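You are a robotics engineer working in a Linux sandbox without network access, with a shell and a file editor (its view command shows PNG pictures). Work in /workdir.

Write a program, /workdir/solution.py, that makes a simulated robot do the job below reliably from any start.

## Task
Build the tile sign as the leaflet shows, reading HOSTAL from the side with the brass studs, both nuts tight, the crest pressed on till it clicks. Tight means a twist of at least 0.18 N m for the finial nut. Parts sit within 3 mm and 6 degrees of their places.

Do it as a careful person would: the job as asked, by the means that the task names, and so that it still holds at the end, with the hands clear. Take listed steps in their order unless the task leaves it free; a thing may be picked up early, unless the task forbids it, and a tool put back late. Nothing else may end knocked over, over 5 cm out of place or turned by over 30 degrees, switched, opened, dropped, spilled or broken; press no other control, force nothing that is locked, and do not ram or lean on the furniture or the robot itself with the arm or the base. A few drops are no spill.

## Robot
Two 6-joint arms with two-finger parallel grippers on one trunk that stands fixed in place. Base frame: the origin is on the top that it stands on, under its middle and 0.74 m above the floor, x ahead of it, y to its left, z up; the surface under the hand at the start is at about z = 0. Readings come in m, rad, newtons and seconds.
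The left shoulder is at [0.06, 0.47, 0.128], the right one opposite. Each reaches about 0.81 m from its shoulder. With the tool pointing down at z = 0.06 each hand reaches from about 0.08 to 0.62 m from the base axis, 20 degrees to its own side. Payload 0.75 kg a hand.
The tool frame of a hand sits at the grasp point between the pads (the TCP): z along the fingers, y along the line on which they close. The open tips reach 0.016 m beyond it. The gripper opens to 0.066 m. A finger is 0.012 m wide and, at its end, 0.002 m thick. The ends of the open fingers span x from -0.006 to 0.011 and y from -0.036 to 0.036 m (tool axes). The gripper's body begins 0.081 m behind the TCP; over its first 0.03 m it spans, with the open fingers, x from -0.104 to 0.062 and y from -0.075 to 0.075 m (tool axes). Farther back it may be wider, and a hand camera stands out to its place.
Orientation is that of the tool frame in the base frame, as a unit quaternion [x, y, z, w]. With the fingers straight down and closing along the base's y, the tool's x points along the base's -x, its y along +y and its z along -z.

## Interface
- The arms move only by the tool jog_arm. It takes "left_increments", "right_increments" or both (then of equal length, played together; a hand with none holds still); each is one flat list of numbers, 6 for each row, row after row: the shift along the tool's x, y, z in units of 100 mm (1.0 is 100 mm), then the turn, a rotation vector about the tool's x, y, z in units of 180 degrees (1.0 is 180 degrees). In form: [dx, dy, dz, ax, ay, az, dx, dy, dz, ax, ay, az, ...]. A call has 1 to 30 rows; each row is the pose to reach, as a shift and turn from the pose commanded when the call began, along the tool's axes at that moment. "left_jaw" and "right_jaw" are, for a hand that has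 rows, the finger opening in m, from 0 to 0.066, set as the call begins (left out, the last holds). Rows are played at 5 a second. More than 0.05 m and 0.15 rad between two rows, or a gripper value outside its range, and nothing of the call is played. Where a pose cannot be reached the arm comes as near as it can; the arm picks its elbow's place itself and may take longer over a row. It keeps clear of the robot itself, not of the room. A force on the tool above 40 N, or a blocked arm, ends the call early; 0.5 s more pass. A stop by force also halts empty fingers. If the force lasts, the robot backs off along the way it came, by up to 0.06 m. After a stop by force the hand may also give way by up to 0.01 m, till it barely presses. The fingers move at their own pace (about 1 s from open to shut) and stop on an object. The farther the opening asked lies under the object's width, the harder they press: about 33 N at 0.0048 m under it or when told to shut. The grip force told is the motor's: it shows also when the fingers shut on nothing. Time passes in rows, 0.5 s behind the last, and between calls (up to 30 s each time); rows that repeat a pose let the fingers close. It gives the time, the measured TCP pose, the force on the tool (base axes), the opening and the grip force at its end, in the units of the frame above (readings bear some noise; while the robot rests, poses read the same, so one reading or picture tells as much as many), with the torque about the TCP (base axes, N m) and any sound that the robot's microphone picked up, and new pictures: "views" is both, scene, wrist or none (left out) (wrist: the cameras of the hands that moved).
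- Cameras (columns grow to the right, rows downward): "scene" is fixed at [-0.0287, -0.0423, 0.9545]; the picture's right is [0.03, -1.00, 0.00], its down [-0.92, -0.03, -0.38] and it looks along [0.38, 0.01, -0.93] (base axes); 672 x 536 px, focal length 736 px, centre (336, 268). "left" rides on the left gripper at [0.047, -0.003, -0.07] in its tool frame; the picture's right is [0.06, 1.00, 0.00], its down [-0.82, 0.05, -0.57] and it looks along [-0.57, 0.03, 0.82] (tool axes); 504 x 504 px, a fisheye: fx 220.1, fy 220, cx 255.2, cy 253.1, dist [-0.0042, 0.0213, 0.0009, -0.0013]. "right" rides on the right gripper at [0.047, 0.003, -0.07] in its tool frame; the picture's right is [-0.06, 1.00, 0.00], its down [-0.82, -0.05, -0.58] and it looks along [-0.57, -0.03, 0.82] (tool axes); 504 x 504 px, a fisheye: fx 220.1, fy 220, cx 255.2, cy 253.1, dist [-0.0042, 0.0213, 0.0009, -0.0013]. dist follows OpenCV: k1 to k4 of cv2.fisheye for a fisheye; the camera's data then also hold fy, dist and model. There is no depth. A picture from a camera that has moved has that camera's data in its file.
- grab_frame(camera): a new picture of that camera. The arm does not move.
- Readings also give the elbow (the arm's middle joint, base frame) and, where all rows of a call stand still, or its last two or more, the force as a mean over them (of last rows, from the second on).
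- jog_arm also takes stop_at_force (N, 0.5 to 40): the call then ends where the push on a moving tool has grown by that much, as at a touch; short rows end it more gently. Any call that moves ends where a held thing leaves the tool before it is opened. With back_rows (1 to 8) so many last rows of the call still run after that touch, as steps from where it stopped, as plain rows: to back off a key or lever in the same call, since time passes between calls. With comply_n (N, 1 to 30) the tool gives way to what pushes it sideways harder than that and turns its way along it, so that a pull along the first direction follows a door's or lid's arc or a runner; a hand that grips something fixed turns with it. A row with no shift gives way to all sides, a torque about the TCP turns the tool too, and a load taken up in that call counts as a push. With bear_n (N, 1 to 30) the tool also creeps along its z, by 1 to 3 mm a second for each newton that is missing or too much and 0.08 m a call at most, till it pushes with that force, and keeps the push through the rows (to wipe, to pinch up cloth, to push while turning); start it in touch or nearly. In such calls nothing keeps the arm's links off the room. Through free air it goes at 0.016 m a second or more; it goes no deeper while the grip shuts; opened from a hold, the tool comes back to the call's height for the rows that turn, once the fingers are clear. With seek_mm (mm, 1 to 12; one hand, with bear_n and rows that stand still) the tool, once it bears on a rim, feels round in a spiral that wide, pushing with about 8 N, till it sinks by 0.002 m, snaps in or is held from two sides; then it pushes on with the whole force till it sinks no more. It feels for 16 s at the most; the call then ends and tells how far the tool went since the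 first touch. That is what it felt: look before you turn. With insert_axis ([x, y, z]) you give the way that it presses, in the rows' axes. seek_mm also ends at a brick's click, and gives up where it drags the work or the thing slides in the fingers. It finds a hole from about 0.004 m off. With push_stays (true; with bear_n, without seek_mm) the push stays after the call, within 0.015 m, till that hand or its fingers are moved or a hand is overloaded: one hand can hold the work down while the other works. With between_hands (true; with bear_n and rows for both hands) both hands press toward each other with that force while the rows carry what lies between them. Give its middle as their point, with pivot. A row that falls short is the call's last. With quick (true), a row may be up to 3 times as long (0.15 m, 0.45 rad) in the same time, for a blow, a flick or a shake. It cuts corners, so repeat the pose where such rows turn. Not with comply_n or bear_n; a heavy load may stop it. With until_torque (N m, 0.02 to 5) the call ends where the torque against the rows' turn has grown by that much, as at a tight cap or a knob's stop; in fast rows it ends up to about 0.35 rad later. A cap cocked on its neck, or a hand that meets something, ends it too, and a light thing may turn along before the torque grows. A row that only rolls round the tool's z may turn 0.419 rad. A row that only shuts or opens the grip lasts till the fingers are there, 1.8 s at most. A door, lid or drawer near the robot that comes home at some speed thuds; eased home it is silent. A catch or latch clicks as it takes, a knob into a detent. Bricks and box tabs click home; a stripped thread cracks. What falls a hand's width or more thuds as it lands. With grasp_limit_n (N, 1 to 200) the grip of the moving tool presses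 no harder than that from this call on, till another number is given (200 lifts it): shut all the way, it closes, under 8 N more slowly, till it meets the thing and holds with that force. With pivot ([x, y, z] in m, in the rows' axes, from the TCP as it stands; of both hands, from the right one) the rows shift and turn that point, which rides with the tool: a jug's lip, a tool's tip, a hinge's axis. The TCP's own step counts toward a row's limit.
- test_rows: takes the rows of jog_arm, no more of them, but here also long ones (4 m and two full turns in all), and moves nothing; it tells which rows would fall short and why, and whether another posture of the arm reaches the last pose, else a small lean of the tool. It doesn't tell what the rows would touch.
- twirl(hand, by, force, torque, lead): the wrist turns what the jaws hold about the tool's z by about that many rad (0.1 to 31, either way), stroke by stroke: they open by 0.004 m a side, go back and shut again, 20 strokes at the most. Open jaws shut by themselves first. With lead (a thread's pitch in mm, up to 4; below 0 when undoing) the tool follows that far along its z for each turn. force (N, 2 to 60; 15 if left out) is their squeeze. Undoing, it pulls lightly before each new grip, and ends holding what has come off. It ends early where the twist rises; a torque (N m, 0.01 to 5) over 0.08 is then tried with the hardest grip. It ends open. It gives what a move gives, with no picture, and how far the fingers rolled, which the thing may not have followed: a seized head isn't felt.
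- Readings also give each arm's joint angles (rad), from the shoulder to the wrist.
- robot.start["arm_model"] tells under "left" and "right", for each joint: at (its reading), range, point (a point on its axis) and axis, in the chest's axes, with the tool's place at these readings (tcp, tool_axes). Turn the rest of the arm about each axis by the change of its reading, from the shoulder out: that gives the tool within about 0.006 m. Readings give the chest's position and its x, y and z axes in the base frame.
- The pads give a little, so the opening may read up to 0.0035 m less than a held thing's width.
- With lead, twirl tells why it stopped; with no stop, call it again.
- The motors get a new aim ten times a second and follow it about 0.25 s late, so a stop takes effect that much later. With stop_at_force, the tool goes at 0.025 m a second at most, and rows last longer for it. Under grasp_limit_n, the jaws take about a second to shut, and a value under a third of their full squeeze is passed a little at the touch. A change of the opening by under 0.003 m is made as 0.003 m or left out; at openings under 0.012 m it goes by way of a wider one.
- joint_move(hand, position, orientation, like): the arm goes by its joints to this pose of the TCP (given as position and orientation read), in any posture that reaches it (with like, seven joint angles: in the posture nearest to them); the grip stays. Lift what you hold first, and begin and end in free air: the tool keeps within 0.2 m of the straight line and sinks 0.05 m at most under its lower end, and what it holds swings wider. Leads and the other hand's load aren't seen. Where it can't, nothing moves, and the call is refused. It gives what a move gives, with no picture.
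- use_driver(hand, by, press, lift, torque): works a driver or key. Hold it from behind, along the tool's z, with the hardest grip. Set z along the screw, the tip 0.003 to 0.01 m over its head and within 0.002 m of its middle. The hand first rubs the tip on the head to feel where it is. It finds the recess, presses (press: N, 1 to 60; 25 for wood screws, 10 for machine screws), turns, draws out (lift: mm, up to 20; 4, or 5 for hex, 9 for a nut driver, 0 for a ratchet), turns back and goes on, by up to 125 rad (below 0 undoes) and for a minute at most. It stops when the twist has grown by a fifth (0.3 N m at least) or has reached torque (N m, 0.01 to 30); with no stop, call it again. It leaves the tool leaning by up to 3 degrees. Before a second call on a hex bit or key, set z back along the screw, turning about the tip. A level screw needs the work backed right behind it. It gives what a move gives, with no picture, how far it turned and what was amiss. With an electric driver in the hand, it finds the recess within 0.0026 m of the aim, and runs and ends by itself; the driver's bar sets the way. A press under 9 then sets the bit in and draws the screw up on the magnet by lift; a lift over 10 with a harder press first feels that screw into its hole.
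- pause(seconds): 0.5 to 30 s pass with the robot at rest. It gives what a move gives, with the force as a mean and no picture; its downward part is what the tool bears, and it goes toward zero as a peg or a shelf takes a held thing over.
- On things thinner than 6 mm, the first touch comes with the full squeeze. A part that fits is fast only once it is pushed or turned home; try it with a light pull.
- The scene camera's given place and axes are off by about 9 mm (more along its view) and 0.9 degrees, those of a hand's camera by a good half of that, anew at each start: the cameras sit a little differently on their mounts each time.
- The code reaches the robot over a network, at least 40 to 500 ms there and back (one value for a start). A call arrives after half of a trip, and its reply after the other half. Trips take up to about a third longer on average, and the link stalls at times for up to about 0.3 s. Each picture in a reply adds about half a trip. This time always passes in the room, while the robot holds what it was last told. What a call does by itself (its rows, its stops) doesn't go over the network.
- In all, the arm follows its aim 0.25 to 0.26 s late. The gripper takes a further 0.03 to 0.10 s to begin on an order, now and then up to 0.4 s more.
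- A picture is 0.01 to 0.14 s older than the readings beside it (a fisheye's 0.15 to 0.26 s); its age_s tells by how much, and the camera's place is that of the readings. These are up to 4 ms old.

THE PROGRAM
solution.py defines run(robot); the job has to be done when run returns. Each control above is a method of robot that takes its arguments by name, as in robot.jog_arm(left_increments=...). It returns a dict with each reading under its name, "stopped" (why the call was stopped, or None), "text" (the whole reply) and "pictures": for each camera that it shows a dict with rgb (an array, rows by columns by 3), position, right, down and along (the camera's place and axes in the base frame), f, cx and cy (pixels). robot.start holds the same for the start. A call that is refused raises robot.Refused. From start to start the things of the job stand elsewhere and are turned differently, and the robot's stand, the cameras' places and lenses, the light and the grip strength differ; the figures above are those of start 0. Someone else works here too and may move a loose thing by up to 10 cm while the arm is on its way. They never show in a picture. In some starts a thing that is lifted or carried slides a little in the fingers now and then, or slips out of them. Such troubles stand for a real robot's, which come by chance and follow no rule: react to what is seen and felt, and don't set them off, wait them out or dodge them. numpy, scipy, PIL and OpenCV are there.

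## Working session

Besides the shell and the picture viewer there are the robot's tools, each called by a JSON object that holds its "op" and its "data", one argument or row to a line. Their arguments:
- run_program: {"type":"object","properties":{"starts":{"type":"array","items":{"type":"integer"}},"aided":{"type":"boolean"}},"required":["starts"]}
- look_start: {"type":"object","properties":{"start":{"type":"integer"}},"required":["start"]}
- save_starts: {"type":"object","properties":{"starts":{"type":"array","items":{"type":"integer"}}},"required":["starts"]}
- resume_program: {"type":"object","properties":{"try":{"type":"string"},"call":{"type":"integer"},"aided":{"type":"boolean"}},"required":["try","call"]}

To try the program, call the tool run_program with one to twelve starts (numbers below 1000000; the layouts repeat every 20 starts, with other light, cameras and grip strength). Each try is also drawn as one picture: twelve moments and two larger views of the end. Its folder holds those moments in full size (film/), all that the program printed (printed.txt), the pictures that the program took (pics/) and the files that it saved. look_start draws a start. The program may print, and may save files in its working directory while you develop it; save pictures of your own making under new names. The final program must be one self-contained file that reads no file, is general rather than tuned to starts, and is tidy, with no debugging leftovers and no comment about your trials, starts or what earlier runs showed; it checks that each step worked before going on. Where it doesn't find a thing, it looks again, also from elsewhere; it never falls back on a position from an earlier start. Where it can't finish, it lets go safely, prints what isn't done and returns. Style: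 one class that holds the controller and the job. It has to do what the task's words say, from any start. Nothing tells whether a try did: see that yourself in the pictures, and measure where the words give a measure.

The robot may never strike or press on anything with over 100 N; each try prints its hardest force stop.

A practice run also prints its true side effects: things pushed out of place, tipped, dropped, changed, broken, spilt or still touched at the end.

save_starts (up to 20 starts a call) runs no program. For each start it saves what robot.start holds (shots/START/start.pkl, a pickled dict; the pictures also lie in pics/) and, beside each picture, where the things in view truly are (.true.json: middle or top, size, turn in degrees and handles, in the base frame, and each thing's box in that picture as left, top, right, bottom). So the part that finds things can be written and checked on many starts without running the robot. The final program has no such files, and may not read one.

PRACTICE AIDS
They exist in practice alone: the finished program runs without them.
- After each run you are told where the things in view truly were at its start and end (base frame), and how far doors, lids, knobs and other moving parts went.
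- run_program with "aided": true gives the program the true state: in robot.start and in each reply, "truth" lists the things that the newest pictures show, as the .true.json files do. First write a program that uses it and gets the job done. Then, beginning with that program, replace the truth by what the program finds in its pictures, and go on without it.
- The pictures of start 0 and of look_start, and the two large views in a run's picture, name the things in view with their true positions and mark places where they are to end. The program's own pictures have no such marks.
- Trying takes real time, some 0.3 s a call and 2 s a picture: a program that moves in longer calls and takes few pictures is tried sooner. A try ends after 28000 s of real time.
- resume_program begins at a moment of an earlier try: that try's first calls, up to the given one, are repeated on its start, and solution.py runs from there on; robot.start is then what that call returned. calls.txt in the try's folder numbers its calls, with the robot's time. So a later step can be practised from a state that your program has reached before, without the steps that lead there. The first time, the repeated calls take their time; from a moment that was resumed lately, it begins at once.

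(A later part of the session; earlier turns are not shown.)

```bash
cd /workdir; cat src/a_geo.py src/c_grasps.py
```

```text
"""Builds the HOSTAL tile sign with two arms, guided by the hand cameras.

Every part is modelled as a few convex solids. Parts are found by their colours, and a Kalman
filter then fits their edges in each picture, learning the arms' joint errors as it goes. A
search over grasps picks the way to each part's place: directly, by way of the board, or from
hand to hand. Shapes are written in millimetres; everything else is in metres and radians.
"""
import contextlib
import functools
import heapq
import itertools
from types import SimpleNamespace as Record

import cv2
import numpy as np
from scipy.spatial import ConvexHull
from scipy.spatial.transform import Rotation

X, Y, Z = np.eye(3)
MM, DEG = 0.001, np.pi / 180
TIGHT = 0.32    # N m, as read at the wrist with its friction; a nut needs 0.18
STROKE = 2.75   # the last joint's angle at either end of a stroke on a nut
TOUR = ((0.22, 0.11, 0.22, 0), (0.3, 0.11, 0.2, 35), (0.42, 0.25, 0.21, 10), (0.24, 0.3, 0.19, 40))


# ---------------------------------------------------------------------------------- geometry

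def unit(vectors):
    return vectors / np.maximum(np.linalg.norm(vectors, axis=-1, keepdims=True), 1e-12)


def pose(position=(0, 0, 0), rotation=np.eye(3)):
    """One 4 x 4 pose, or a stack of them."""
    position = np.asarray(position, float)
    result = np.zeros(np.broadcast_shapes(position.shape[:-1], rotation.shape[:-2]) + (4, 4))
    result[..., :3, :3], result[..., :3, 3], result[..., 3, 3] = rotation, position, 1
    return result


def turn(axis, angle=1.0):
    vectors = np.asarray(angle)[..., None] * axis
    matrices = Rotation.from_rotvec(vectors.reshape(-1, 3)).as_matrix()
    return pose(rotation=matrices.reshape(vectors.shape[:-1] + (3, 3)))


def inverse(frame):
    back = np.swapaxes(frame[..., :3, :3], -1, -2)
    return pose(-(back @ frame[..., :3, 3:])[..., 0], back)


def apply(frame, points):
    return points @ np.swapaxes(frame[..., :3, :3], -1, -2) + (
        frame[:3, 3] if frame.ndim == 2 else frame[..., None, :3, 3])


def nudge(frame, step):
    """Shifts a frame by step[:3] and turns it about its own origin by step[3:]."""
    return pose(frame[..., :3, 3] + step[..., :3], (turn(step[..., 3:]) @ frame)[..., :3, :3])


def difference(frame, start):
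    """The step that nudges start onto frame."""
    rotation = frame[..., :3, :3] @ np.swapaxes(start[..., :3, :3], -1, -2)
    return np.concatenate([frame[..., :3, 3] - start[..., :3, 3],
                           Rotation.from_matrix(rotation).as_rotvec()], -1)


def tool_pose(position, along, across):
    """The tool frame with the fingers along one direction, closing nearly along another."""
    along = unit(np.asarray(along, float))
    side = unit(np.cross(across, along))
    return pose(position, np.column_stack([side, np.cross(along, side), along]))


def project(lens, points):
    """Fisheye pixels of points given in the camera's frame."""
    radius = np.maximum(np.hypot(points[..., 0], points[..., 1]), 1e-9)
    angle = np.arctan2(radius, points[..., 2])
    scale = angle * distortion(lens, angle) / radius
    return points[..., :2] * scale[..., None] * lens.focus + lens.centre


def sight_lines(lens, pixels):
    """Unit directions, in the camera's frame, of fisheye pixels."""
    flat = (pixels - lens.centre) / lens.focus
    angle = radius = np.maximum(np.linalg.norm(flat, axis=-1, keepdims=True), 1e-9)
    for _ in range(5):
        angle = radius / distortion(lens, angle)
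    return np.concatenate([flat * np.sin(angle) / radius, np.cos(angle)], -1)


def distortion(lens, angle):
    square = np.minimum(angle * angle, 2.2)
    k1, k2, k3, k4 = lens.terms
    return 1 + square * (k1 + square * (k2 + square * (k3 + square * k4)))


# -------------------------------------------------------------------------------------- arms

CHAIN = ((Z, (0, 0, 0)), (Y, (0.05955, 0, 0.3)), (Y, (0, 0, 0.3)),
         (Z, (0, 0, 0)), (Y, (0, 0, 0)), (Z, (0, 0, 0.1998)))
LOWEST = np.array([-2.4, -1.6, 0.46, -2.75, 0.3, -2.92])
HIGHEST = np.array([2.4, 1.17, 2.85, 2.75, 2.1, 2.92])
FRICTION = np.array([5, 11.5, 5.5, 2, 2.5, 4.5]) / 1000   # how far each joint trails its command
STIFFNESS = np.array([100, 220, 215, 70, 85, 22])         # N m for each radian beyond that


def read_pose(reply, hand):
    return pose(reply[hand + '_position'], Rotation.from_quat(reply[hand + '_orientation']).as_matrix())


def links(shoulder, joints):
    """The frames from the shoulder to the tool; frame i lies on the axis of joint i."""
    frames = [pose(shoulder)]
    for (axis, reach), angle in zip(CHAIN, np.moveaxis(joints, -1, 0)):
        frames.append(frames[-1] @ turn(axis, angle) @ pose(reach))
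    return frames


def joints_for(shoulder, tool):
    """Elbow-up joint angles for tool poses; out of reach gives a straight arm."""
    (ahead, _, up), fore, hand = CHAIN[1][1], CHAIN[2][1][2], CHAIN[5][1][2]
    upper, crook = np.hypot(ahead, up), np.arctan2(ahead, up)
    x, y, z = np.moveaxis(tool[..., :3, 3] - hand * tool[..., :3, 2] - shoulder, -1, 0)
    span, lean, heading = np.sqrt(x * x + y * y + z * z), np.arctan2(np.hypot(x, y), z), np.arctan2(y, x)
    first = lean - np.arccos(np.clip((upper**2 + span**2 - fore**2) / (2 * upper * span), -1, 1))
    second = lean + np.arccos(np.clip((fore**2 + span**2 - upper**2) / (2 * fore * span), -1, 1))
    rest = inverse(turn(Z, heading) @ turn(Y, second)) @ tool
    return np.stack([heading, first - crook, second - first + crook,
                     np.arctan2(rest[..., 1, 2], rest[..., 0, 2]),
                     np.arccos(np.clip(rest[..., 2, 2], -1, 1)),
                     np.arctan2(rest[..., 2, 1], -rest[..., 2, 0])], -1)


def evenly(shoulder, path, pace):
    """Postures along a path, so spaced that the tool goes `pace` at most from one to the next."""
    tools = links(shoulder, path)[-1]
    steps = np.linalg.norm(difference(tools[1:], tools[:-1]).reshape(-1, 2, 3), axis=2)
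    marks = np.r_[0, np.cumsum((steps * (1, 0.3)).max(1) + 1e-9)]
    wanted = np.linspace(0, marks[-1], int(marks[-1] / pace) + 2)
    return np.column_stack([np.interp(wanted, marks, angles) for angles in path.T])


def strain(joints):
    """How awkward a posture is; infinite beyond the joints' working range."""
    room = np.minimum(joints - LOWEST, HIGHEST - joints)
    cost = (np.maximum(1 - room / 0.35, 0) ** 2).sum(-1) + 0.03 * (joints[..., 3::2] ** 2).sum(-1)
    return np.where(room.min(-1) > 0, cost, np.inf)


# ------------------------------------------------------------------------------------ grasps

def pinches(point, along, across, width, depth, cost, final, aside=3):
    """Two grasps of a point `depth` short of the fingertips, with the camera on either side.

    A final grasp is one with which the part can be fitted to the sign.
    """
    return [Record(pose=tool_pose(np.multiply(point, MM), along, flip * across) @ pose(
        np.array([-aside, 0, depth - 16]) * MM), width=width * MM, cost=cost, final=final) for flip in (1, -1)]


def slanted(axis, degrees):
    """Straight down, turned about an axis."""
    return apply(turn(axis, degrees * DEG), -Z)


def tile_grasps():
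    grasps = []
    pads = ((0, 63), (11, 63), (-11, 63), (12, 45), (-12, 45), (12, 25), (-12, 25), (0, 12))
    for (y, z), tilt in itertools.product(pads, range(-180, 180, 15)):
        inward = slanted(X, tilt) @ unit(np.array([0, -y, 37.5 - z]))
        if inward > 0.4:
            grasps += pinches((0, y, z), slanted(X, tilt), X, 8, 10, 0.5 * (1 - inward) + abs(y) / 100, z > 60)
    for z, tilt in itertools.product((18, 37, 57), (-120, -90, -60, 60, 90, 120)):
        grasps += pinches((0, 0, z), slanted(Y, tilt), Y, 49.8, 2, 0.5, False)
    return grasps


def bar_grasps():
    return [grasp for y, tilt in itertools.product((0, -20, 20), (0, -15, 15, -30, 30))
            for grasp in pinches((0, y, 3), slanted(X, tilt), X, 20, 7, abs(y) / 20 + abs(tilt) / 30, True)]


def nut_grasps():
    grasps = []
    for spin, tilt in itertools.product(turn(Z, np.arange(12) * 30 * DEG), (0, 30, 45, 60, 90, 116, 135)):
        grasps += pinches((0, 0, 7), apply(spin, slanted(Y, tilt)), apply(spin, Y), 26,
                          np.interp(tilt, (0, 45, 90), (3.5, 2.5, 6)), 0, tilt == 0, aside=3 * (tilt > 0))
    return grasps


def crest_grasps():
    grasps = []
    for tilt, spin in itertools.product(range(-135, 136, 15), (0, -30, 30, -60, 60)):
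        about = turn(X, spin * DEG)
        grasps += pinches((0, 0, 0), apply(about, slanted(Y, tilt)), apply(about, Y), 52.4, 3.5,
                          abs(spin) / 60, spin == 0 and abs(tilt) <= 60)
    for spin in (0, -30, 30):
        grasps += pinches(-14 * slanted(X, spin), slanted(X, spin), X, 11, 9, abs(spin) / 60, True)
    return grasps
```

```bash
cd /workdir; cat src/b_shapes.py
```

```text
# ------------------------------------------------------------------------------------ shapes

PAINTS = dict(
    unknown=(0, 0, 0), room=(150, 180, 180), table=(182, 135, 86), board=(200, 192, 160),
    wood=(192, 158, 104), paper=(250, 248, 230), iron=(70, 66, 58), sheen=(105, 102, 93),
    hole=(35, 33, 28), steel=(205, 205, 195), brass=(180, 143, 42), cobalt=(75, 95, 170),
    glaze=(232, 228, 210), clay=(165, 120, 82), cream=(235, 222, 190), H=(75, 88, 160),
    O=(245, 212, 70), S=(85, 160, 75), T=(235, 138, 62), A=(205, 72, 55), L=(155, 105, 165))
GLARE = np.array([195, 189, 174])
MATT = ('table', 'board', 'wood', 'clay')
PAINT = {name: index for index, name in enumerate(PAINTS)}
COLOURS = np.array(list(PAINTS.values()), np.float32)

WORD = 'HOSTAL'
BOARD_TOP = 12 * MM
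HOLDERS = ((5, 340), (55, -255), (5, -340), (-45, 255), (55, 255), (-45, -255))
PITCH, RAIL_TOP, POST_TOP, END_TOP, STUD_TOP, STUD_OUT = 56, 15, 73, 92, 109, 177
BAR_THICK, TENON_TOP, STEM_END = 6, 19, 41.5


def solid(corners, paint, faces=(), outlined=True):
    """A convex solid with samples of its edges and its skin; faces are (normal, other paint)."""
    corners = np.array(corners, float) * MM
    hull = ConvexHull(corners)
    planes, face = np.unique(hull.equations.round(7), axis=0, return_inverse=True)
    face = face.ravel()
    paints = np.full(len(planes), PAINT[paint])
    for normal, other in faces:
        paints[planes[:, :3] @ normal > 0.99] = PAINT[other]
    edges = []
    for one, corner in np.ndindex(hull.neighbors.shape):
        sides = face[[one, hull.neighbors[one, corner]]]
        if sides[0] < sides[1]:
            start, end = corners[np.delete(hull.simplices[one], corner)]
            count = min(int(np.linalg.norm(end - start) / 0.0025) + 1, 110)
            edges += [(start + (end - start) * (k + 0.5) / count, unit(end - start), *planes[sides, :3])
                      for k in range(count)]
    triangles = corners[hull.simplices]
    areas = np.linalg.norm(np.cross(*(triangles[:, 1:] - triangles[:, :1]).swapaxes(0, 1)), axis=1) / 2
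    count = int(np.clip(hull.area / 3e-5, 60, 700))
    chosen = np.searchsorted(np.cumsum(areas) / areas.sum(), (np.arange(count) + 0.5) / count)
    mix = np.random.default_rng(0).dirichlet(np.ones(3), count)
    skin = np.column_stack([np.einsum('nk,nkc->nc', mix, triangles[chosen]), planes[face[chosen], :3],
                            np.full(count, hull.area / count), paints[face[chosen]]])
    centre = (corners.min(0) + corners.max(0)) / 2
    return Record(corners=corners, planes=planes, paints=paints, edges=np.array(edges), skin=skin,
                  centre=centre, radius=np.linalg.norm(corners - centre, axis=1).max(),
                  outlined=outlined and paint != 'unknown')


def box(x, y, z, paint, **options):
    return solid(list(itertools.product(x, y, z)), paint, **options)


def iron(x, y, z, **options):
    return box(x, y, z, 'iron', faces=[(Z, 'sheen')], **options)


def lathe(profile, paint, at=(0, 0, 0), axis=2, sides=24, **options):
    """A round solid from (radius, height) pairs."""
    angles = np.arange(sides) * 2 * np.pi / sides
    grow = 2 / (1 + np.cos(np.pi / sides))
    corners = [(grow * radius * np.cos(angle), grow * radius * np.sin(angle), height)
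               for radius, height in profile for angle in angles]
    return solid(np.roll(corners, axis + 1, axis=1) + at, paint, **options)


def ball(radius, paint, at, sides=12):
    angles = np.linspace(0, np.pi, sides // 2 + 1)
    return lathe(list(zip(radius * np.sin(angles), radius * np.cos(angles))), paint, at, sides=sides)


def shape(*solids):
    """Solids joined into one rigid shape."""
    sizes = [len(each.planes) for each in solids]
    body = Record(solids=solids, planes=np.vstack([each.planes for each in solids]),
                  starts=np.cumsum([0] + sizes[:-1]),
                  centres=np.array([each.centre for each in solids]),
                  radii=np.array([each.radius for each in solids]),
                  corners=np.vstack([each.corners for each in solids]),
                  edges=np.vstack([each.edges[:None if each.outlined else 0] for each in solids]))
    skin = np.vstack([each.skin for each in solids])
    body.skin = skin[distance(body, skin[:, :3] + 2e-5 * skin[:, 3:6]) > 0]
    points = np.vstack([body.corners] + [each.edges[:, 0] for each in solids] + [body.skin[:, :3]])
    body.points = points[np.unique(points // (4 * MM), axis=0, return_index=True)[1]]
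    return body


def distance(body, points):
    """How far points lie outside a shape, a little less than true near its corners."""
    heights = points @ body.planes[:, :3].T + body.planes[:, 3]
    return np.maximum.reduceat(heights, body.starts, axis=1).min(1)


def gap(body, frame, points):
    """The least distance from a shape to points, counted up to 5 cm."""
    local = apply(inverse(frame), points)
    near = ((local > body.corners.min(0) - 0.05) & (local < body.corners.max(0) + 0.05)).all(1)
    return distance(body, local[near]).min(initial=0.05) if near.any() else 0.05


def board_shape():
    holders = [box((x - 8.7, x + 8.7), (y - 29.6, y + 29.6), (12, 25.3), 'wood') for x, y in HOLDERS]
    rests = [box((-128, -82), (y - 5, y + 5), (12, 22), 'wood') for y in (-110, 110)]
    body = shape(box((-165, 165), (-420, 420), (0, 12), 'clay', faces=[(Z, 'board')]), *holders, *rests)
    body.points = body.points[body.points[:, 2] > BOARD_TOP + MM]
    return body


def leaflet_shape():
    corners = [(x, y, z) for x, z in ((-96, 0), (46, 265), (96, 0)) for y in (-210, 210)]
    return shape(solid(corners, 'paper'))


def stand_shape():
    """The brass studs are on the -x side, and the word runs toward -y."""
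    solids = [iron((-34.8, 34.8), (-191.8, 191.8), (0, 6.8)), iron((-7.4, 7.4), (-183.8, 183.8), (6.8, RAIL_TOP))]
    flanges = ((-7.4, -5.3), (5.3, 7.4))
    for y in PITCH * np.arange(-2, 3):
        solids += [iron(x, (y - 6, y + 6), (RAIL_TOP, POST_TOP)) for x in flanges]
        solids.append(iron((-5.3, 5.3), (y - 2.4, y + 2.4), (RAIL_TOP, 66), outlined=False))
    for end in (-1, 1):
        solids += [iron(x, (end * 162, end * 175), (RAIL_TOP, END_TOP)) for x in flanges]
        solids += [iron((-7.4, 7.4), (end * 175, end * 183.8), (RAIL_TOP, END_TOP)),
                   iron((-5.3, 5.3), (end * 165.6, end * 175), (RAIL_TOP, 84), outlined=False),
                   lathe(((2.8, END_TOP), (2.8, STUD_TOP)), 'steel', (0, end * STUD_OUT, 0), sides=12)]
    return shape(*solids, *[ball(3, 'brass', (-25, y, 6.8), sides=8) for y in (-140, 0, 140)])


def bar_shape():
    holes = [lathe(((3.8, 5), (3.8, BAR_THICK + 0.05)), 'hole', (0, y, 0), sides=16)
             for y in (-STUD_OUT, STUD_OUT)]
    return shape(iron((-10, 10), (-190, 190), (0, BAR_THICK)),
                 iron((-2.5, 2.5), (-5, 5), (BAR_THICK, TENON_TOP)), *holes)


def tile_shape(letter):
    """The letter is on the -x face, inside a border of the tile's own colour."""
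    return shape(box((-4, 4), (-24.9, 24.9), (0, 75), 'glaze', faces=[(X, 'clay')]),
                 box((-4.03, -3), (-24.3, 24.3), (0.7, 74.3), letter),
                 box((-4.06, -3), (-18, 18), (7, 68), 'cream'))


def nut_shape():
    return shape(lathe(((13, 0), (13, 13)), 'brass'),
                 lathe(((6, 13), (6, 17)), 'brass', sides=12, outlined=False),
                 ball(7.2, 'brass', (0, 0, 23), sides=16))


def crest_shape():
    """Both faces show the flower; the origin is the middle of the disc."""
    rings = ((25.3, 'glaze'), (24.3, 'cobalt'), (21.8, 'glaze'), (19, 'cobalt'), (9.3, 'T'))
    return shape(lathe(((26.2, -5.5), (26.2, 5.5)), 'cobalt', axis=0, sides=40),
                 lathe(((11.2, -STEM_END), (11.2, -23.5)), 'cobalt'),
                 *[lathe(((radius, -5.53 - 0.03 * layer), (radius, 5.53 + 0.03 * layer)), paint, axis=0, sides=40,
                         outlined=radius > 20) for layer, (radius, paint) in enumerate(rings)])


def robot_shape(shoulders):
    """The arms' feet and the camera pole between them."""
    solids = [lathe(((60, 0), (60, 900)), 'unknown', sides=8)]
    for x, y, z in np.array(shoulders) / MM:
        solids += [lathe(((120, 0), (120, 14)), 'unknown', (x, y, 0), sides=8),
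                   lathe(((75, 0), (75, z - 40)), 'unknown', (x, y, 0), sides=8)]
    return shape(*solids)


@functools.lru_cache(maxsize=None)
def hand_shape(opening_mm):
    solids = [box((-40, 42), (-78, 78), (-112, -78), 'unknown'),
              box((40, 66), (-12, 12), (-110, -65), 'unknown'),
              box((-106, -40), (-25, 25), (-152, -98), 'unknown'),
              box((-40, 42), (-40, 40), (-235, -112), 'unknown')]
    tip, knuckle, root = (-2.5, 8.5, 2, 16), (-21, 20, 24, -34), (-32, 32, 26, -55)
    for side in (-1, 1):
        for sections in ((tip, knuckle), (knuckle, root, (-32, 32, 26, -80))):
            solids.append(solid([(x, side * (opening_mm / 2 + y), z) for back, front, thick, z in sections
                                 for x in (back, front) for y in (0, thick)], 'unknown'))
    return shape(*solids)


LIMB = shape(box((-35, 35), (-35, 35), (-330, 0), 'unknown'))

# The fingers' outline in the hand's own camera: ends (x, y from the inner face, z) and span used.
FINGER_OUTLINE = (((17.6, 24.1, -34.1), (7.8, 2, 15.2), np.linspace(0.25, 0.96, 30)),
                  ((8.1, 0, 15.95), (-2.1, 0, 15.95), np.linspace(0.15, 0.85, 10)),
                  ((-2.1, 0, 15.95), (-28.1, 7.25, -55.1), np.linspace(0.04, 0.85, 40)))


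# ---------------------------------------------------------------------------------- pictures

def cast(scene, eye, directions):
    """Depth, paint and shaded colour of what each ray meets among (shape, pose) pairs."""
    depth = eye[2] / np.maximum(-directions[:, 2], 1e-3)
    ground = eye[:2] + depth[:, None] * directions[:, :2]
    on_table = (np.abs(ground - (0.3, 0)) < (0.42, 0.6)).all(1)
    paint = np.where(on_table, PAINT['table'], PAINT['room'])
    upward = np.ones(len(directions))
    for body, frame in scene:
        origin, local = apply(inverse(frame), eye), directions @ frame[:3, :3]
        toward = body.centres - origin
        near = (toward @ local.T) ** 2 > ((toward ** 2).sum(1) - body.radii ** 2)[:, None]
        for each, passing in zip(body.solids, near):
            rays = np.flatnonzero(passing)
            if len(rays):
                slope = local[rays] @ each.planes[:, :3].T + 1e-12
                crossing = -(each.planes[:, :3] @ origin + each.planes[:, 3]) / slope
                entering = np.where(slope < 0, crossing, -np.inf)
                entry, face = entering.max(1), entering.argmax(1)
                hit = (entry > 0) & (entry < np.where(slope > 0, crossing, np.inf).min(1)) & (entry < depth[rays])
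                rays, face = rays[hit], face[hit]
                depth[rays], paint[rays] = entry[hit], each.paints[face]
                upward[rays] = each.planes[face, :3] @ frame[2, :3]
    return depth, paint, shaded(paint, upward)


def shaded(paint, upward):
    return COLOURS[paint] * (0.78 + 0.22 * np.clip(upward, -0.5, 1))[..., None]


def sample(image, pixels):
    """Reads an image between its pixels; outside it reads zero."""
    grid = pixels.reshape(len(pixels), -1, 2).astype(np.float32)
    return cv2.remap(image, grid, None, cv2.INTER_LINEAR).reshape(pixels.shape[:-1] + image.shape[2:])


def tint(colour):
    """Colour coordinates in which hue counts for more than brightness."""
    red, green, blue = np.moveaxis(np.asarray(colour, np.float32), -1, 0)
    total = red + green + blue + 20
    return np.stack([(red - green) / total, (green - blue) / total, 0.08 * np.log(total)], -1)


def misfits(image):
    """For each paint, how far each pixel's colour lies from it, glare on glossy paints allowed for."""
    tints, layers = tint(image), []
    for name, colour in zip(PAINTS, COLOURS):
        shades = [(1 - share) * 0.9 * colour + share * GLARE for share in ((0, 0.15) if name in MATT else (0, 0.25, 0.5))]
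        layers.append(np.min([cv2.transform((tints - tint(shade)) ** 2, np.ones((1, 3))) for shade in shades], axis=0))
    return np.sqrt(layers).astype(np.float16)


def search_edges(image, free, edges, reach):
    """Looks across each expected edge for its step in colour: the offsets, and which were found.

    The part of a step that a shadow could also make counts for less.
    """
    span = np.ceil(reach.max()) + 1.5
    offsets = np.arange(-span, span + 0.1, 0.5)
    lines = edges.pixels[:, None] + offsets[:, None] * edges.normals[:, None]
    along = edges.normals[:, None, ::-1] * (1, -1)
    colours = sum(sample(image, lines + side * along) for side in (-1, 0, 1)) / 3
    filters = unit(edges.steps - 0.75 * (edges.steps * edges.hues).sum(1, keepdims=True) * edges.hues)
    strength = (edges.steps * filters).sum(1)
    level = np.einsum('nsc,nc->ns', colours, filters / strength[:, None])
    rise = (level[:, 4:] - level[:, :-4] + 0.5 * (level[:, 3:-1] - level[:, 1:-3])) / 1.3
    before, here, after, offsets = rise[:, :-2], rise[:, 1:-1], rise[:, 2:], offsets[3:-3]
    peaks = (here >= before) & (here > after) & (np.abs(offsets) <= reach[:, None])
    peaks &= sample(free, lines[:, 3:-3]) > 0.99
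    merit = np.where(peaks, np.minimum(here, 1) * np.exp(-0.5 * (offsets / reach[:, None]) ** 2), -1)
    best = np.arange(len(merit)), merit.argmax(1)
    bend = np.minimum(before[best] - 2 * here[best] + after[best], -1e-6)
    found = (merit[best] > 0) & (here[best] > 0.2) & (here[best] * strength > 6)
    return np.where(found, offsets[best[1]] + 0.25 * (before[best] - after[best]) / bend, 0), found
```

```bash
cd /workdir; cat src/d_see.py
```

```text
class SignBuilder:
    """The controller and the job.

    A step that goes wrong raises RuntimeError; the part is then looked for and tried anew.
    """

    def __init__(self, robot):
        self.robot = robot
        self.random = np.random.default_rng(0)
        self.doubt = np.zeros((0, 0))   # covariance of all that the filter estimates
        self.arms = [self.new_arm(name) for name in ('left', 'right')]
        self.robot_body = robot_shape([arm.shoulder for arm in self.arms])
        self.spare_slots = self.new_slots([0] * 7)
        self.views = []
        self.sounds = []
        self.things = []
        upright, either_way = [pose()], turn(Z, np.array([0, np.pi]))
        lying = [turn(axis, angle * DEG) for axis in (Y, X) for angle in (90, -90)]
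        self.board = self.new_thing('board', board_shape(), 'board', upright)
        self.leaflet = self.new_thing('leaflet', leaflet_shape(), 'paper', upright)
        self.stand = self.new_thing('stand', stand_shape(), 'sheen', upright)
        self.bar = self.new_thing('bar', bar_shape(), 'sheen', upright, bar_grasps(),
                                  pose(END_TOP * MM * Z) @ either_way)
        self.tiles = [self.new_thing(letter, tile_shape(letter), letter, lying, tile_grasps(),
                                     pose(np.array([[0, (2.5 - slot) * PITCH, RAIL_TOP]]) * MM), rise=0.09)
                      for slot, letter in enumerate(WORD)]
        self.crest = self.new_thing('crest', crest_shape(), 'cobalt', [turn(Y, 97 * DEG), turn(Y, 82 * DEG)],
                                    crest_grasps(), pose((END_TOP + BAR_THICK + STEM_END) * MM * Z) @ either_way)
        self.nuts = [self.new_thing(name, nut_shape(), 'brass', [pose(), turn(Y, 116 * DEG)], nut_grasps())
                     for name in ('first nut', 'second nut')]
        self.take_readings(robot.start)

    # ------------------------------------------------------------------------ what is believed

    def new_slots(self, spread):
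        """Makes room in the filter for quantities with this uncertainty."""
        known = len(self.doubt)
        self.doubt = np.pad(self.doubt, (0, len(spread)))
        self.doubt[known:, known:] = np.diag(np.square(spread))
        return np.arange(known, len(self.doubt))

    def new_arm(self, name):
        start = self.robot.start
        model, picture = start['arm_model'][name], start['pictures'][name]
        mirror = model['axis'][0][2]
        arm = Record(name=name, parent=None, side=-mirror, signs=np.array([mirror, 1, 1, mirror, 1, mirror]),
                     shoulder=np.add(start['chest position'], model['point'][1]),
                     slots=self.new_slots([0.03] * 6), offset=np.zeros(6), joints=None, opening=0,
                     aim=None, width=0, droop=np.zeros(6), heading=np.zeros(6), synced=False, holding=None)
        tool = read_pose(start, name)
        axes = Rotation.from_matrix(np.column_stack([picture[key] for key in ('right', 'down', 'along')]))
        lens = Record(focus=np.array([picture['f'], picture['fy']]), terms=picture['dist'],
                      centre=np.array([picture['cx'], picture['cy']]) - 0.5)
        arm.camera = Record(parent=arm, pose=inverse(tool) @ pose(picture['position'], axes.as_matrix()),
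                            slots=self.new_slots([4 * MM] * 3 + [0.5 * DEG] * 3 + [0.3]),
                            lens=lens, gain=np.ones(3), bloom=0.4)
        return arm

    def new_thing(self, name, body, paint, rests, grasps=(), homes=None, rise=0.04):
        """Rests are the ways it may lie; homes are its right poses on the stand, entered from `rise` above."""
        thing = Record(name=name, shape=body, paint=paint, rests=rests, grasps=grasps, homes=homes, rise=rise,
                       parent=None, pose=None, slots=self.new_slots([0] * 6), samples=0, support=0.0, doubted=0,
                       fitted=False)
        self.things.append(thing)
        return thing

    def known(self):
        return [thing for thing in self.things
                if thing.pose is not None and (thing.parent is not self.stand or self.stand.pose is not None)]

    def frame(self, item):
        """The believed pose, in the base frame, of a tool, a camera or a thing."""
        if item is None:
            return pose()
        if hasattr(item, 'shoulder'):
            return links(item.shoulder, item.joints + item.offset)[-1]
        return self.frame(item.parent) @ item.pose

    def sensitivity(self, item):
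        """The twist, about the base's origin, that each filter slot gives an item."""
        if item is None:
            return np.zeros((6, len(self.doubt)))
        twists = self.sensitivity(item.parent)
        if hasattr(item, 'shoulder'):
            for slot, (axis, _), frame in zip(item.slots, CHAIN, links(item.shoulder, item.joints + item.offset)):
                spin = frame[:3, :3] @ axis
                twists[:, slot] = np.r_[np.cross(frame[:3, 3], spin), spin]
        else:
            axes = self.frame(item.parent)[:3, :3]
            twists[:3, item.slots[:6]] = np.hstack([axes, np.cross(self.frame(item)[:3, 3], axes.T).T])
            twists[3:, item.slots[3:6]] = axes
        return twists

    def put(self, thing, parent, frame, shift_mm, turn_deg):
        """Believes from now on that the thing rides on the parent, at about this base-frame pose."""
        thing.parent, thing.pose = parent, inverse(self.frame(parent)) @ frame
        self.doubt[thing.slots] = self.doubt[:, thing.slots] = 0
        self.unsettle(thing, shift_mm, turn_deg)

    def unsettle(self, thing, shift_mm, turn_deg):
        """Allows for a small move of the thing, along and about its parent's axes."""
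        spread = np.r_[np.ones(3) * shift_mm * MM, np.ones(3) * turn_deg * DEG]
        self.doubt[thing.slots, thing.slots] += spread ** 2

    def loosen(self, thing, shift_mm):
        """Allows for a resting thing's slide by that much, and for a matching turn."""
        size = np.linalg.norm(np.ptp(thing.shape.corners, axis=0)) / 3
        self.unsettle(thing, shift_mm * np.array([1, 1, 0.3]), shift_mm * MM / size / DEG * np.array([0.3, 0.3, 1]))

    def take_readings(self, reply):
        for arm in self.arms:
            joints = joints_for(arm.shoulder, read_pose(reply, arm.name))
            if arm.joints is not None:
                travel = np.abs(joints - arm.joints).sum()
                self.doubt[arm.slots, arm.slots] += 0.003 ** 2 * travel + min(travel, 0.0007) ** 2
            arm.joints, arm.opening = joints, reply[arm.name + '_opening']
        self.sounds.append(reply.get('heard') or '')
        return reply

    def other(self, arm):
        return self.arms[arm is self.arms[0]]

    def floor(self, points):
        """The height of the board or the table under points."""
        if self.board.pose is None:
            return np.zeros(points.shape[:-1])
        local = apply(inverse(self.board.pose), points)
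        return BOARD_TOP * (np.abs(local[..., :2]) < self.board.shape.corners[:, :2].max(0)).all(-1)

    def arm_parts(self, arm):
        """The hand, forearm and upper arm as (shape, pose) pairs."""
        frames = links(arm.shoulder, arm.joints + arm.offset)
        return [(hand_shape(round(arm.opening / MM)), frames[-1]), (LIMB, frames[3]), (LIMB, frames[2])]

    def scene(self, view, without=None):
        """All that a view may show, as (shape, pose) pairs."""
        return [(thing.shape, self.frame(thing)) for thing in self.known() if thing is not without] + view.robot

    # --------------------------------------------------------------------------------- seeing

    def look(self, arm):
        """Takes a picture with a hand's camera and corrects all beliefs by it."""
        picture, camera = self.robot.grab_frame(camera=arm.name)['pictures'][arm.name], arm.camera
        view = Record(arm=arm, camera=camera, image=picture['rgb'].astype(np.float32), misfit=None)
        if arm.holding is None and arm.opening > 0.05:
            view.free = np.ones(view.image.shape[:2], np.float32)
            self.refine(view, lambda: self.finger_edges(arm))
        view.robot = [(self.robot_body, pose())] + self.arm_parts(arm)[:1] + self.arm_parts(self.other(arm))
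        _, paint, colour = self.render(view)
        view.free = self.open_area(view, paint)
        board = (paint == PAINT['board']) & (view.free[1::3, 1::3] > 0)
        if board.sum() > 300:
            camera.gain = np.median(colour[board] / (view.image[1::3, 1::3][board] + 1), axis=0)
        view.image *= camera.gain.astype(np.float32)
        anchor = None
        if self.board.pose is not None:
            for thing in self.known():
                self.unsettle(thing, 0.05, 0.02)
            self.judge(self.refine(view, lambda: self.thing_edges(view, self.known())))
            anchor = self.board
        view.camera = Record(parent=anchor, pose=inverse(self.frame(anchor)) @ self.frame(camera),
                             slots=self.spare_slots, lens=camera.lens, bloom=camera.bloom)
        self.views = self.views[-11:] + [view]
        if arm.holding:
            self.follow_slide(arm.holding, view)
        return view

    def follow_slide(self, thing, view):
        """Fits a held thing more widely where its edges no longer show as expected."""
        for spread in (3, 6, 12):
            before = dict(pose=thing.pose, samples=thing.samples, support=thing.support)
            if thing.samples < 25 or thing.support > 0.7:
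                break
            self.unsettle(thing, spread * np.array([1, 0.1, 1]), spread * np.array([0.1, 1.5, 0.1]))
            self.judge(self.fit_alone(thing, view))
            if thing.support < before['support'] + 0.12 or thing.samples < 25:
                vars(thing).update(before)

    def expect(self, thing, share):
        """Gives up a thing's place if less than a share of its edges showed in the last picture.

        Glare may hide edges too, so less is asked of a thing that has been looked for anew.
        """
        if thing.samples >= 25 and thing.support < share / (1 + thing.doubted):
            thing.doubted += 1
            thing.pose, thing.fitted = None, False
            raise RuntimeError(f'the {thing.name} is not where it was seen')

    def render(self, view, without=None):
        """What every third pixel should show: depth, paint and colour."""
        rows, columns = np.indices(view.image.shape[:2])[:, 1::3, 1::3]
        lines = sight_lines(view.camera.lens, np.column_stack([columns.ravel(), rows.ravel()]))
        eye = self.frame(view.camera)
        layers = cast(self.scene(view, without), eye[:3, 3], lines @ eye[:3, :3].T)
        return [layer.reshape(rows.shape + layer.shape[1:]) for layer in layers]

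    @staticmethod
    def open_area(view, paint):
        """The pixels within the lens's circle that do not show the robot."""
        height, width = view.image.shape[:2]
        free = cv2.erode((paint != PAINT['unknown']).astype(np.float32), np.ones((3, 3)))
        rows, columns = np.indices((height, width))
        return cv2.resize(free, (width, height), interpolation=cv2.INTER_NEAREST) * (
            np.hypot(rows - height / 2, columns - width / 2) < 0.484 * width)

    def in_picture(self, camera, points, tangents):
        """Pixels of edge points, and the edges' normals there."""
        to_camera = inverse(self.frame(camera))
        pixels = project(camera.lens, apply(to_camera, points))
        along = unit(project(camera.lens, apply(to_camera, points + 1e-4 * tangents)) - pixels)
        return pixels, along[:, ::-1] * (-1, 1)

    def finger_edges(self, arm):
        """The open fingers' outline, which tells how the camera sits on the hand."""
        points, tangents = [], []
        for side, (start, end, shares) in itertools.product((-1, 1), FINGER_OUTLINE):
            start, end = (np.array([start, end]) * MM + Y * arm.opening / 2) * (1, side, 1)
            points.append(start + shares[:, None] * (end - start))
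            tangents.append(np.tile(side * unit(end - start), (len(shares), 1)))
        tool = self.frame(arm)
        points = apply(tool, np.vstack(points))
        pixels, normals = self.in_picture(arm.camera, points, np.vstack(tangents) @ tool[:3, :3].T)
        return Record(owners=[arm], owner=np.zeros(len(points), int), points=points, pixels=pixels,
                      normals=normals, steps=np.tile((70.0, 60, 50), (len(points), 1)), hues=np.zeros(3), glow=0)

    def thing_edges(self, view, things):
        """Samples of the things' edges that should show, each with its expected step in colour."""
        camera, scene = self.frame(view.camera), self.scene(view)
        eye = camera[:3, 3]
        edges = np.vstack([thing.shape.edges @ frame[:3, :3].T + np.outer((1, 0, 0, 0), frame[:3, 3])
                           for thing, frame in zip(things, map(self.frame, things))])
        owner = np.repeat(np.arange(len(things)), [len(thing.shape.edges) for thing in things])
        facing = np.einsum('nkc,nc->nk', edges[:, 2:], eye - edges[:, 0]) > 0
        sharp = (edges[:, 2] * edges[:, 3]).sum(1) < 0.6
        kept = np.flatnonzero((facing[:, 0] != facing[:, 1]) | (facing[:, 0] & sharp))
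        pixels, normals = self.in_picture(view.camera, edges[kept, 0], edges[kept, 1])
        shown = sample(view.free, pixels) > 0.99
        lines = edges[kept[shown], 0] - eye
        shown[shown] = cast(scene, eye, unit(lines))[0] > np.linalg.norm(lines, axis=1) - 0.4 * MM
        kept, pixels, normals = kept[shown], pixels[shown], normals[shown]
        cells = np.column_stack([pixels // 2.5, np.arctan2(*normals.T) % np.pi // 0.8, owner[kept]])
        apart = np.unique(cells, axis=0, return_index=True)[1]
        kept, pixels, normals = kept[apart], pixels[apart], normals[apart]
        beside = pixels + np.array([-1.6, -0.35, 0.35, 1.6])[:, None, None] * normals
        _, paint, colour = cast(scene, eye, sight_lines(view.camera.lens, beside.reshape(-1, 2)) @ camera[:3, :3].T)
        colour = colour.reshape(4, -1, 3)
        outer, step, other = np.linalg.norm(np.diff(colour, axis=0), axis=2)
        clean = (step > 22) & (outer + other < 0.5 * step) & (paint.reshape(4, -1) != PAINT['unknown']).all(0)
        behind, ahead = colour[1:3, clean]
        return Record(owners=things, owner=owner[kept[clean]], points=edges[kept[clean], 0], pixels=pixels[clean],
                      normals=normals[clean], steps=ahead - behind, hues=unit(ahead + behind),
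                      glow=(behind - ahead).sum(1) / (behind + ahead).sum(1))

    def edge_slopes(self, camera, edges):
        """How each filter slot moves each edge sample along its normal, in pixels."""
        frame = self.frame(camera)
        local = apply(inverse(frame), edges.points)
        moved = project(camera.lens, local + 1e-6 * frame[:3, None, :3])
        pull = ((moved - edges.pixels) * edges.normals).sum(-1).T / 1e-6
        wrench = np.hstack([pull, np.cross(edges.points, pull)])
        slopes = -wrench @ self.sensitivity(camera)
        for index, owner in enumerate(edges.owners):
            slopes[edges.owner == index] += wrench[edges.owner == index] @ self.sensitivity(owner)
        slopes[:, camera.slots[6]] = edges.glow
        return slopes

    def refine(self, view, expected_edges):
        """An iterated, robust Kalman update by the edges of one picture, searched ever more narrowly."""
        camera, total = view.camera, np.zeros(len(self.doubt))
        posterior = self.doubt
        for narrowing in 0.6 ** np.arange(9):
            edges = expected_edges()
            edges.fitting = np.zeros(len(edges.owner), bool)
            if len(edges.owner) < 8:
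                break
            slopes = self.edge_slopes(camera, edges)
            spread = np.sqrt(np.maximum(((slopes @ self.doubt) * slopes).sum(1), 0))
            reach = np.maximum(np.minimum(3 * spread, 70) * narrowing, 2.5)
            offsets, found = search_edges(view.image, view.free, edges, reach)
            offsets = offsets - camera.bloom * edges.glow + slopes @ total
            trust = found * np.minimum(1, 50 / np.bincount(edges.owner)[edges.owner]) / (0.16 * reach) ** 2
            estimate = total
            for width in (0.7, 0.5, 0.35, 0.25, 0.25):
                weights = trust / (1 + ((offsets - slopes @ estimate) / (width * reach)) ** 2) ** 2
                weighted = slopes.T * weights
                posterior = np.linalg.solve(np.eye(len(total)) + self.doubt @ weighted @ slopes, self.doubt)
                estimate = posterior @ weighted @ offsets
            edges.fitting = found & (np.abs(offsets - slopes @ estimate) < 0.9)
            step, total = estimate - total, estimate
            self.correct(step, camera)
            if reach.max() < 4 and np.abs(slopes @ step).max() < 0.7:
                break
        self.doubt = (posterior + posterior.T) / 2
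        return edges

    def correct(self, step, camera):
        for arm in self.arms:
            arm.offset = arm.offset + step[arm.slots]
        cameras = {id(each): each for each in (camera, self.arms[0].camera, self.arms[1].camera)}.values()
        for each in cameras:
            each.bloom += step[each.slots[6]]
        for item in [*self.known(), *cameras]:
            item.pose = nudge(item.pose, step[item.slots[:6]])

    @staticmethod
    def judge(edges):
        """Notes for each thing how many edge samples should show, and what share of them does."""
        for index, thing in enumerate(edges.owners):
            fitting = edges.fitting[edges.owner == index]
            thing.samples, thing.support = len(fitting), fitting.sum() / max(len(fitting), 1)

    # -------------------------------------------------------------------------------- finding

    def evidence(self, view, thing):
        """Per paint and pixel: how much better that paint explains it than the other things do."""
        if view.misfit is None:
            view.misfit = misfits(view.image)
        depth, paint, _ = self.render(view, without=thing)
        enlarge = functools.partial(cv2.resize, dsize=view.free.shape[::-1], interpolation=cv2.INTER_NEAREST)
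        rivals = [PAINT[letter] for letter in WORD if thing.name in WORD and letter != thing.name]
        explained = view.misfit[rivals].min(0, initial=1).astype(np.float32) + 0.02
        for index in np.unique(paint):
            around = enlarge(cv2.dilate((paint == index).astype(np.uint8), np.ones((3, 3)))) > 0
            explained[around] = np.minimum(explained[around], view.misfit[index][around])
        usable = view.free * enlarge((paint != PAINT['room']).astype(np.uint8))
        gains = np.zeros(view.misfit.shape, np.float32)
        for index in np.unique(thing.shape.skin[:, 7]).astype(int):
            misfit = view.misfit[index].astype(np.float32)
            gains[index] = usable * np.clip(2 * (explained - misfit) / (explained + misfit + 0.02), -0.5, 1)
        return Record(gains=gains, usable=usable, depth=enlarge(depth), view=view,
                      camera=self.frame(view.camera), lens=view.camera.lens)

    @staticmethod
    def merit(skin, frames, clues):
        """For each pose: the evidence summed over the skin in view, and the amount of that skin."""
        points, paints = apply(frames, skin[:, :3]), skin[:, 7].astype(int)
        normals = skin[:, 3:6] @ np.swapaxes(frames[:, :3, :3], 1, 2)
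        total = seen = 0
        for clue in clues:
            lines = points - clue.camera[:3, 3]
            depth = np.sqrt(np.einsum('nkc,nkc->nk', lines, lines))
            pixels = project(clue.lens, lines @ clue.camera[:3, :3]).round().astype(int)
            column, row = np.moveaxis(pixels.clip(0, len(clue.usable) - 1), -1, 0)
            weight = np.maximum(-np.einsum('nkc,nkc->nk', lines, normals) / depth, 0) / np.maximum(depth, 0.15)
            weight *= clue.usable[row, column] * (clue.depth[row, column] > depth - 0.01)
            total, seen = total + (weight * clue.gains[paints, row, column]).sum(1), seen + weight.sum(1)
        return total, seen

    def place_board(self):
        """Believes the board to lie where its outline takes in most of the board-coloured pixels."""
        self.board.pose, spots, gains = None, [], []
        for view in self.views:
            clue = self.evidence(view, self.board)
            rows, columns = 5 * np.argwhere(clue.usable[::5, ::5]).T
            lines = sight_lines(clue.lens, np.column_stack([columns, rows])) @ clue.camera[:3, :3].T
            spots.append(clue.camera[:3, 3] + lines * (BOARD_TOP - clue.camera[2, 3]) / lines[:, 2:])
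            gains.append(clue.gains[PAINT['board'], rows, columns])
        spots, gains, half = np.vstack(spots), np.concatenate(gains), self.board.shape.corners[:, :2].max(0)
        best = pose(0.35 * X)
        for spread in np.geomspace(0.1, 0.005, 6):
            frames = np.r_[[best], nudge(best, self.random.normal(size=(150, 6)) * spread * (0.5, 1, 0, 0, 0, 0.7))]
            best = frames[np.argmax((np.abs(apply(inverse(frames), spots)[..., :2]) < half).all(-1) @ gains)]
        self.put(self.board, None, best, (30, 30, 0.3), (0.1, 0.1, 5))

    def resting(self, thing, frames):
        """The poses lowered or raised onto the board or the table, the bar's onto its rests."""
        corners = apply(frames, thing.shape.corners[::1 + len(thing.shape.corners) // 250])
        lift = (self.floor(corners) - corners[..., 2]).max(1)
        if thing is self.bar:
            lift += 10 * MM * (np.abs(apply(inverse(self.board.pose), frames[:, :3, 3])[:, 0] + 0.105) < 0.025)
        return pose(np.outer(lift, Z)) @ frames

    def search(self, thing, rest, clues):
        """The pose, among those that rest in a given way, that the pictures' colours favour."""
        skin = thing.shape.skin
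        skin = skin[(skin[:, 7] != PAINT['cream']) & (skin[:, 3:6] @ rest[2, :3] > -0.5)]
        skin = self.random.choice(skin, 250, p=skin[:, 6] / skin[:, 6].sum())
        paint = PAINT[thing.paint] if (skin[:, 7] == PAINT[thing.paint]).any() else PAINT['clay']
        sightings = [np.r_[-Z, 0.3 * X + Z, 1e-6]]
        for clue in clues:
            rows, columns = np.nonzero(cv2.blur(clue.gains[paint], (3, 3)) > 0.2)
            lines = sight_lines(clue.lens, np.column_stack([columns, rows])) @ clue.camera[:3, :3].T
            sightings.append(np.column_stack([lines, np.tile(clue.camera[:3, 3], (len(lines), 1)),
                                              clue.gains[paint, rows, columns] ** 3 * (lines[:, 2] < -0.2)]))
        sightings = np.vstack(sightings)
        chances = np.maximum(sightings[:, 6], 0)
        lines, eyes = np.split(self.random.choice(sightings[:, :6], 800, p=chances / chances.sum()), 2, axis=1)
        swing = 0.3 if thing is self.leaflet else np.pi
        frames = self.resting(thing, pose(0.3 * X) @ turn(Z, self.random.uniform(-swing, swing, len(lines))) @ rest)
        spots = apply(frames, self.random.choice(skin[skin[:, 7] == paint, None, :3], len(lines)))[:, 0]
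        frames[:, :3, 3] += eyes + lines * (spots[:, 2:] - eyes[:, 2:]) / lines[:, 2:] - spots
        frames = self.resting(thing, frames)
        size = np.linalg.norm(np.ptp(apply(rest, thing.shape.corners), axis=0)[:2]) / 3
        for spread in np.geomspace(0.005 + size / 5, MM, 9):
            best = frames[np.argsort(-self.merit(skin, frames, clues)[0])[:12]]
            steps = self.random.normal(size=(120, 6)) * spread * (1, 1, 0, 0, 0, 1 / size)
            frames = np.vstack([best, self.resting(thing, nudge(np.tile(best, (10, 1, 1)), steps))])
        return frames[np.argmax(self.merit(skin, frames, clues)[0])]

    def colour_match(self, thing, frame, clues):
        """How well the pictures show the thing's telling colours at a pose, from -0.5 to 1."""
        skin = thing.shape.skin
        skin = skin[np.isin(skin[:, 7], (PAINT[thing.paint], PAINT['clay']))]
        total, seen = self.merit(skin, frame[None], clues)
        return total[0] / (seen[0] + 0.1 * len(skin))

    def fit_alone(self, thing, view):
        """Fits one thing's edges in a kept view."""
        kept = view.camera.pose
        self.doubt[self.spare_slots] = self.doubt[:, self.spare_slots] = 0
        self.doubt[self.spare_slots[:6], self.spare_slots[:6]] = np.repeat((0.7 * MM, 0.1 * DEG), 3) ** 2
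        edges = self.refine(view, lambda: self.thing_edges(view, [thing]))
        view.camera.pose = kept
        return edges

    def try_pose(self, thing, frame, views):
        """Fits the thing's edges in kept views, from a pose on; gives the samples that fit, and all."""
        self.put(thing, self.board, frame, 0, 0)
        self.loosen(thing, 15 if thing is self.leaflet else 4)
        fitting = []
        for view in views * 2:
            self.loosen(thing, 3 if thing is self.leaflet else 0.8)
            fitting.append(self.fit_alone(thing, view).fitting)
        fitting = np.concatenate(fitting[len(views):])
        return fitting.sum(), len(fitting)

    def proposals(self, thing, clues):
        """Groups of poses that the colours suggest: a tile's likeliest holder first, then anywhere.

        What a fruitless group covers in the pictures is left out of the next search.
        """
        if thing.name in WORD:
            holders = [self.board.pose @ pose((x * MM, y * MM, BOARD_TOP)) @ turn(Z, yaw)
                       for x, y in HOLDERS for yaw in (0, np.pi)]
            yield [max(holders, key=lambda frame: self.colour_match(thing, frame, clues))]
        for _ in range(3):
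            frames = []
            for rest in thing.rests:
                frame = self.search(thing, rest, clues)
                centre = pose(apply(frame, thing.shape.skin[:, :3].mean(0)))
                twins = 8 if thing.paint == 'brass' and rest[2, 2] < 0 else 2
                frames += list(centre @ turn(Z, np.arange(twins) * 2 * np.pi / twins) @ inverse(centre) @ frame)
            yield frames
            clues = [self.without_patch(clue, apply(frames[0], thing.shape.points)) for clue in clues]

    @staticmethod
    def without_patch(clue, points):
        """The evidence with the neighbourhood of some points blanked."""
        kept = np.ones(clue.usable.shape, np.uint8)
        for pixel in project(clue.lens, apply(inverse(clue.camera), points)).round().astype(int):
            cv2.circle(kept, pixel.tolist(), 10, 0, -1)
        return Record(**{**vars(clue), 'gains': clue.gains * kept})

    def find(self, thing, views):
        """Searches pictures for a thing that stands or lies somewhere; tells whether it was found.

        Colours propose poses, and the one whose edges fit best is taken.
        """
        thing.parent, thing.pose, results = self.board, None, []
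        clues = [self.evidence(view, thing) for view in views]
        for frames in self.proposals(thing, clues):
            for frame in frames:
                if self.colour_match(thing, frame, clues) > 0.05:
                    shown = [self.merit(thing.shape.skin, frame[None], [clue])[1][0] for clue in clues]
                    fitting, samples = self.try_pose(thing, frame, [views[k] for k in np.argsort(shown)[::-1][:4]])
                    match = self.colour_match(thing, self.frame(thing), clues)
                    if match > 0.15 and fitting > 0.4 * samples + 12:
                        results.append(((fitting - 0.3 * samples) * match ** 0.5, self.frame(thing)))
                    self.note(thing.name, self.frame(thing)[:3, 3], self.frame(thing)[2, :3], fitting, samples, round(match, 2))
            thing.pose = None
            if results:
                self.put(thing, self.board, max(results, key=lambda result: result[0])[1], 0, 0)
                self.loosen(thing, 2)
                return True
        return False

    def note(self, *words):
        pass
```

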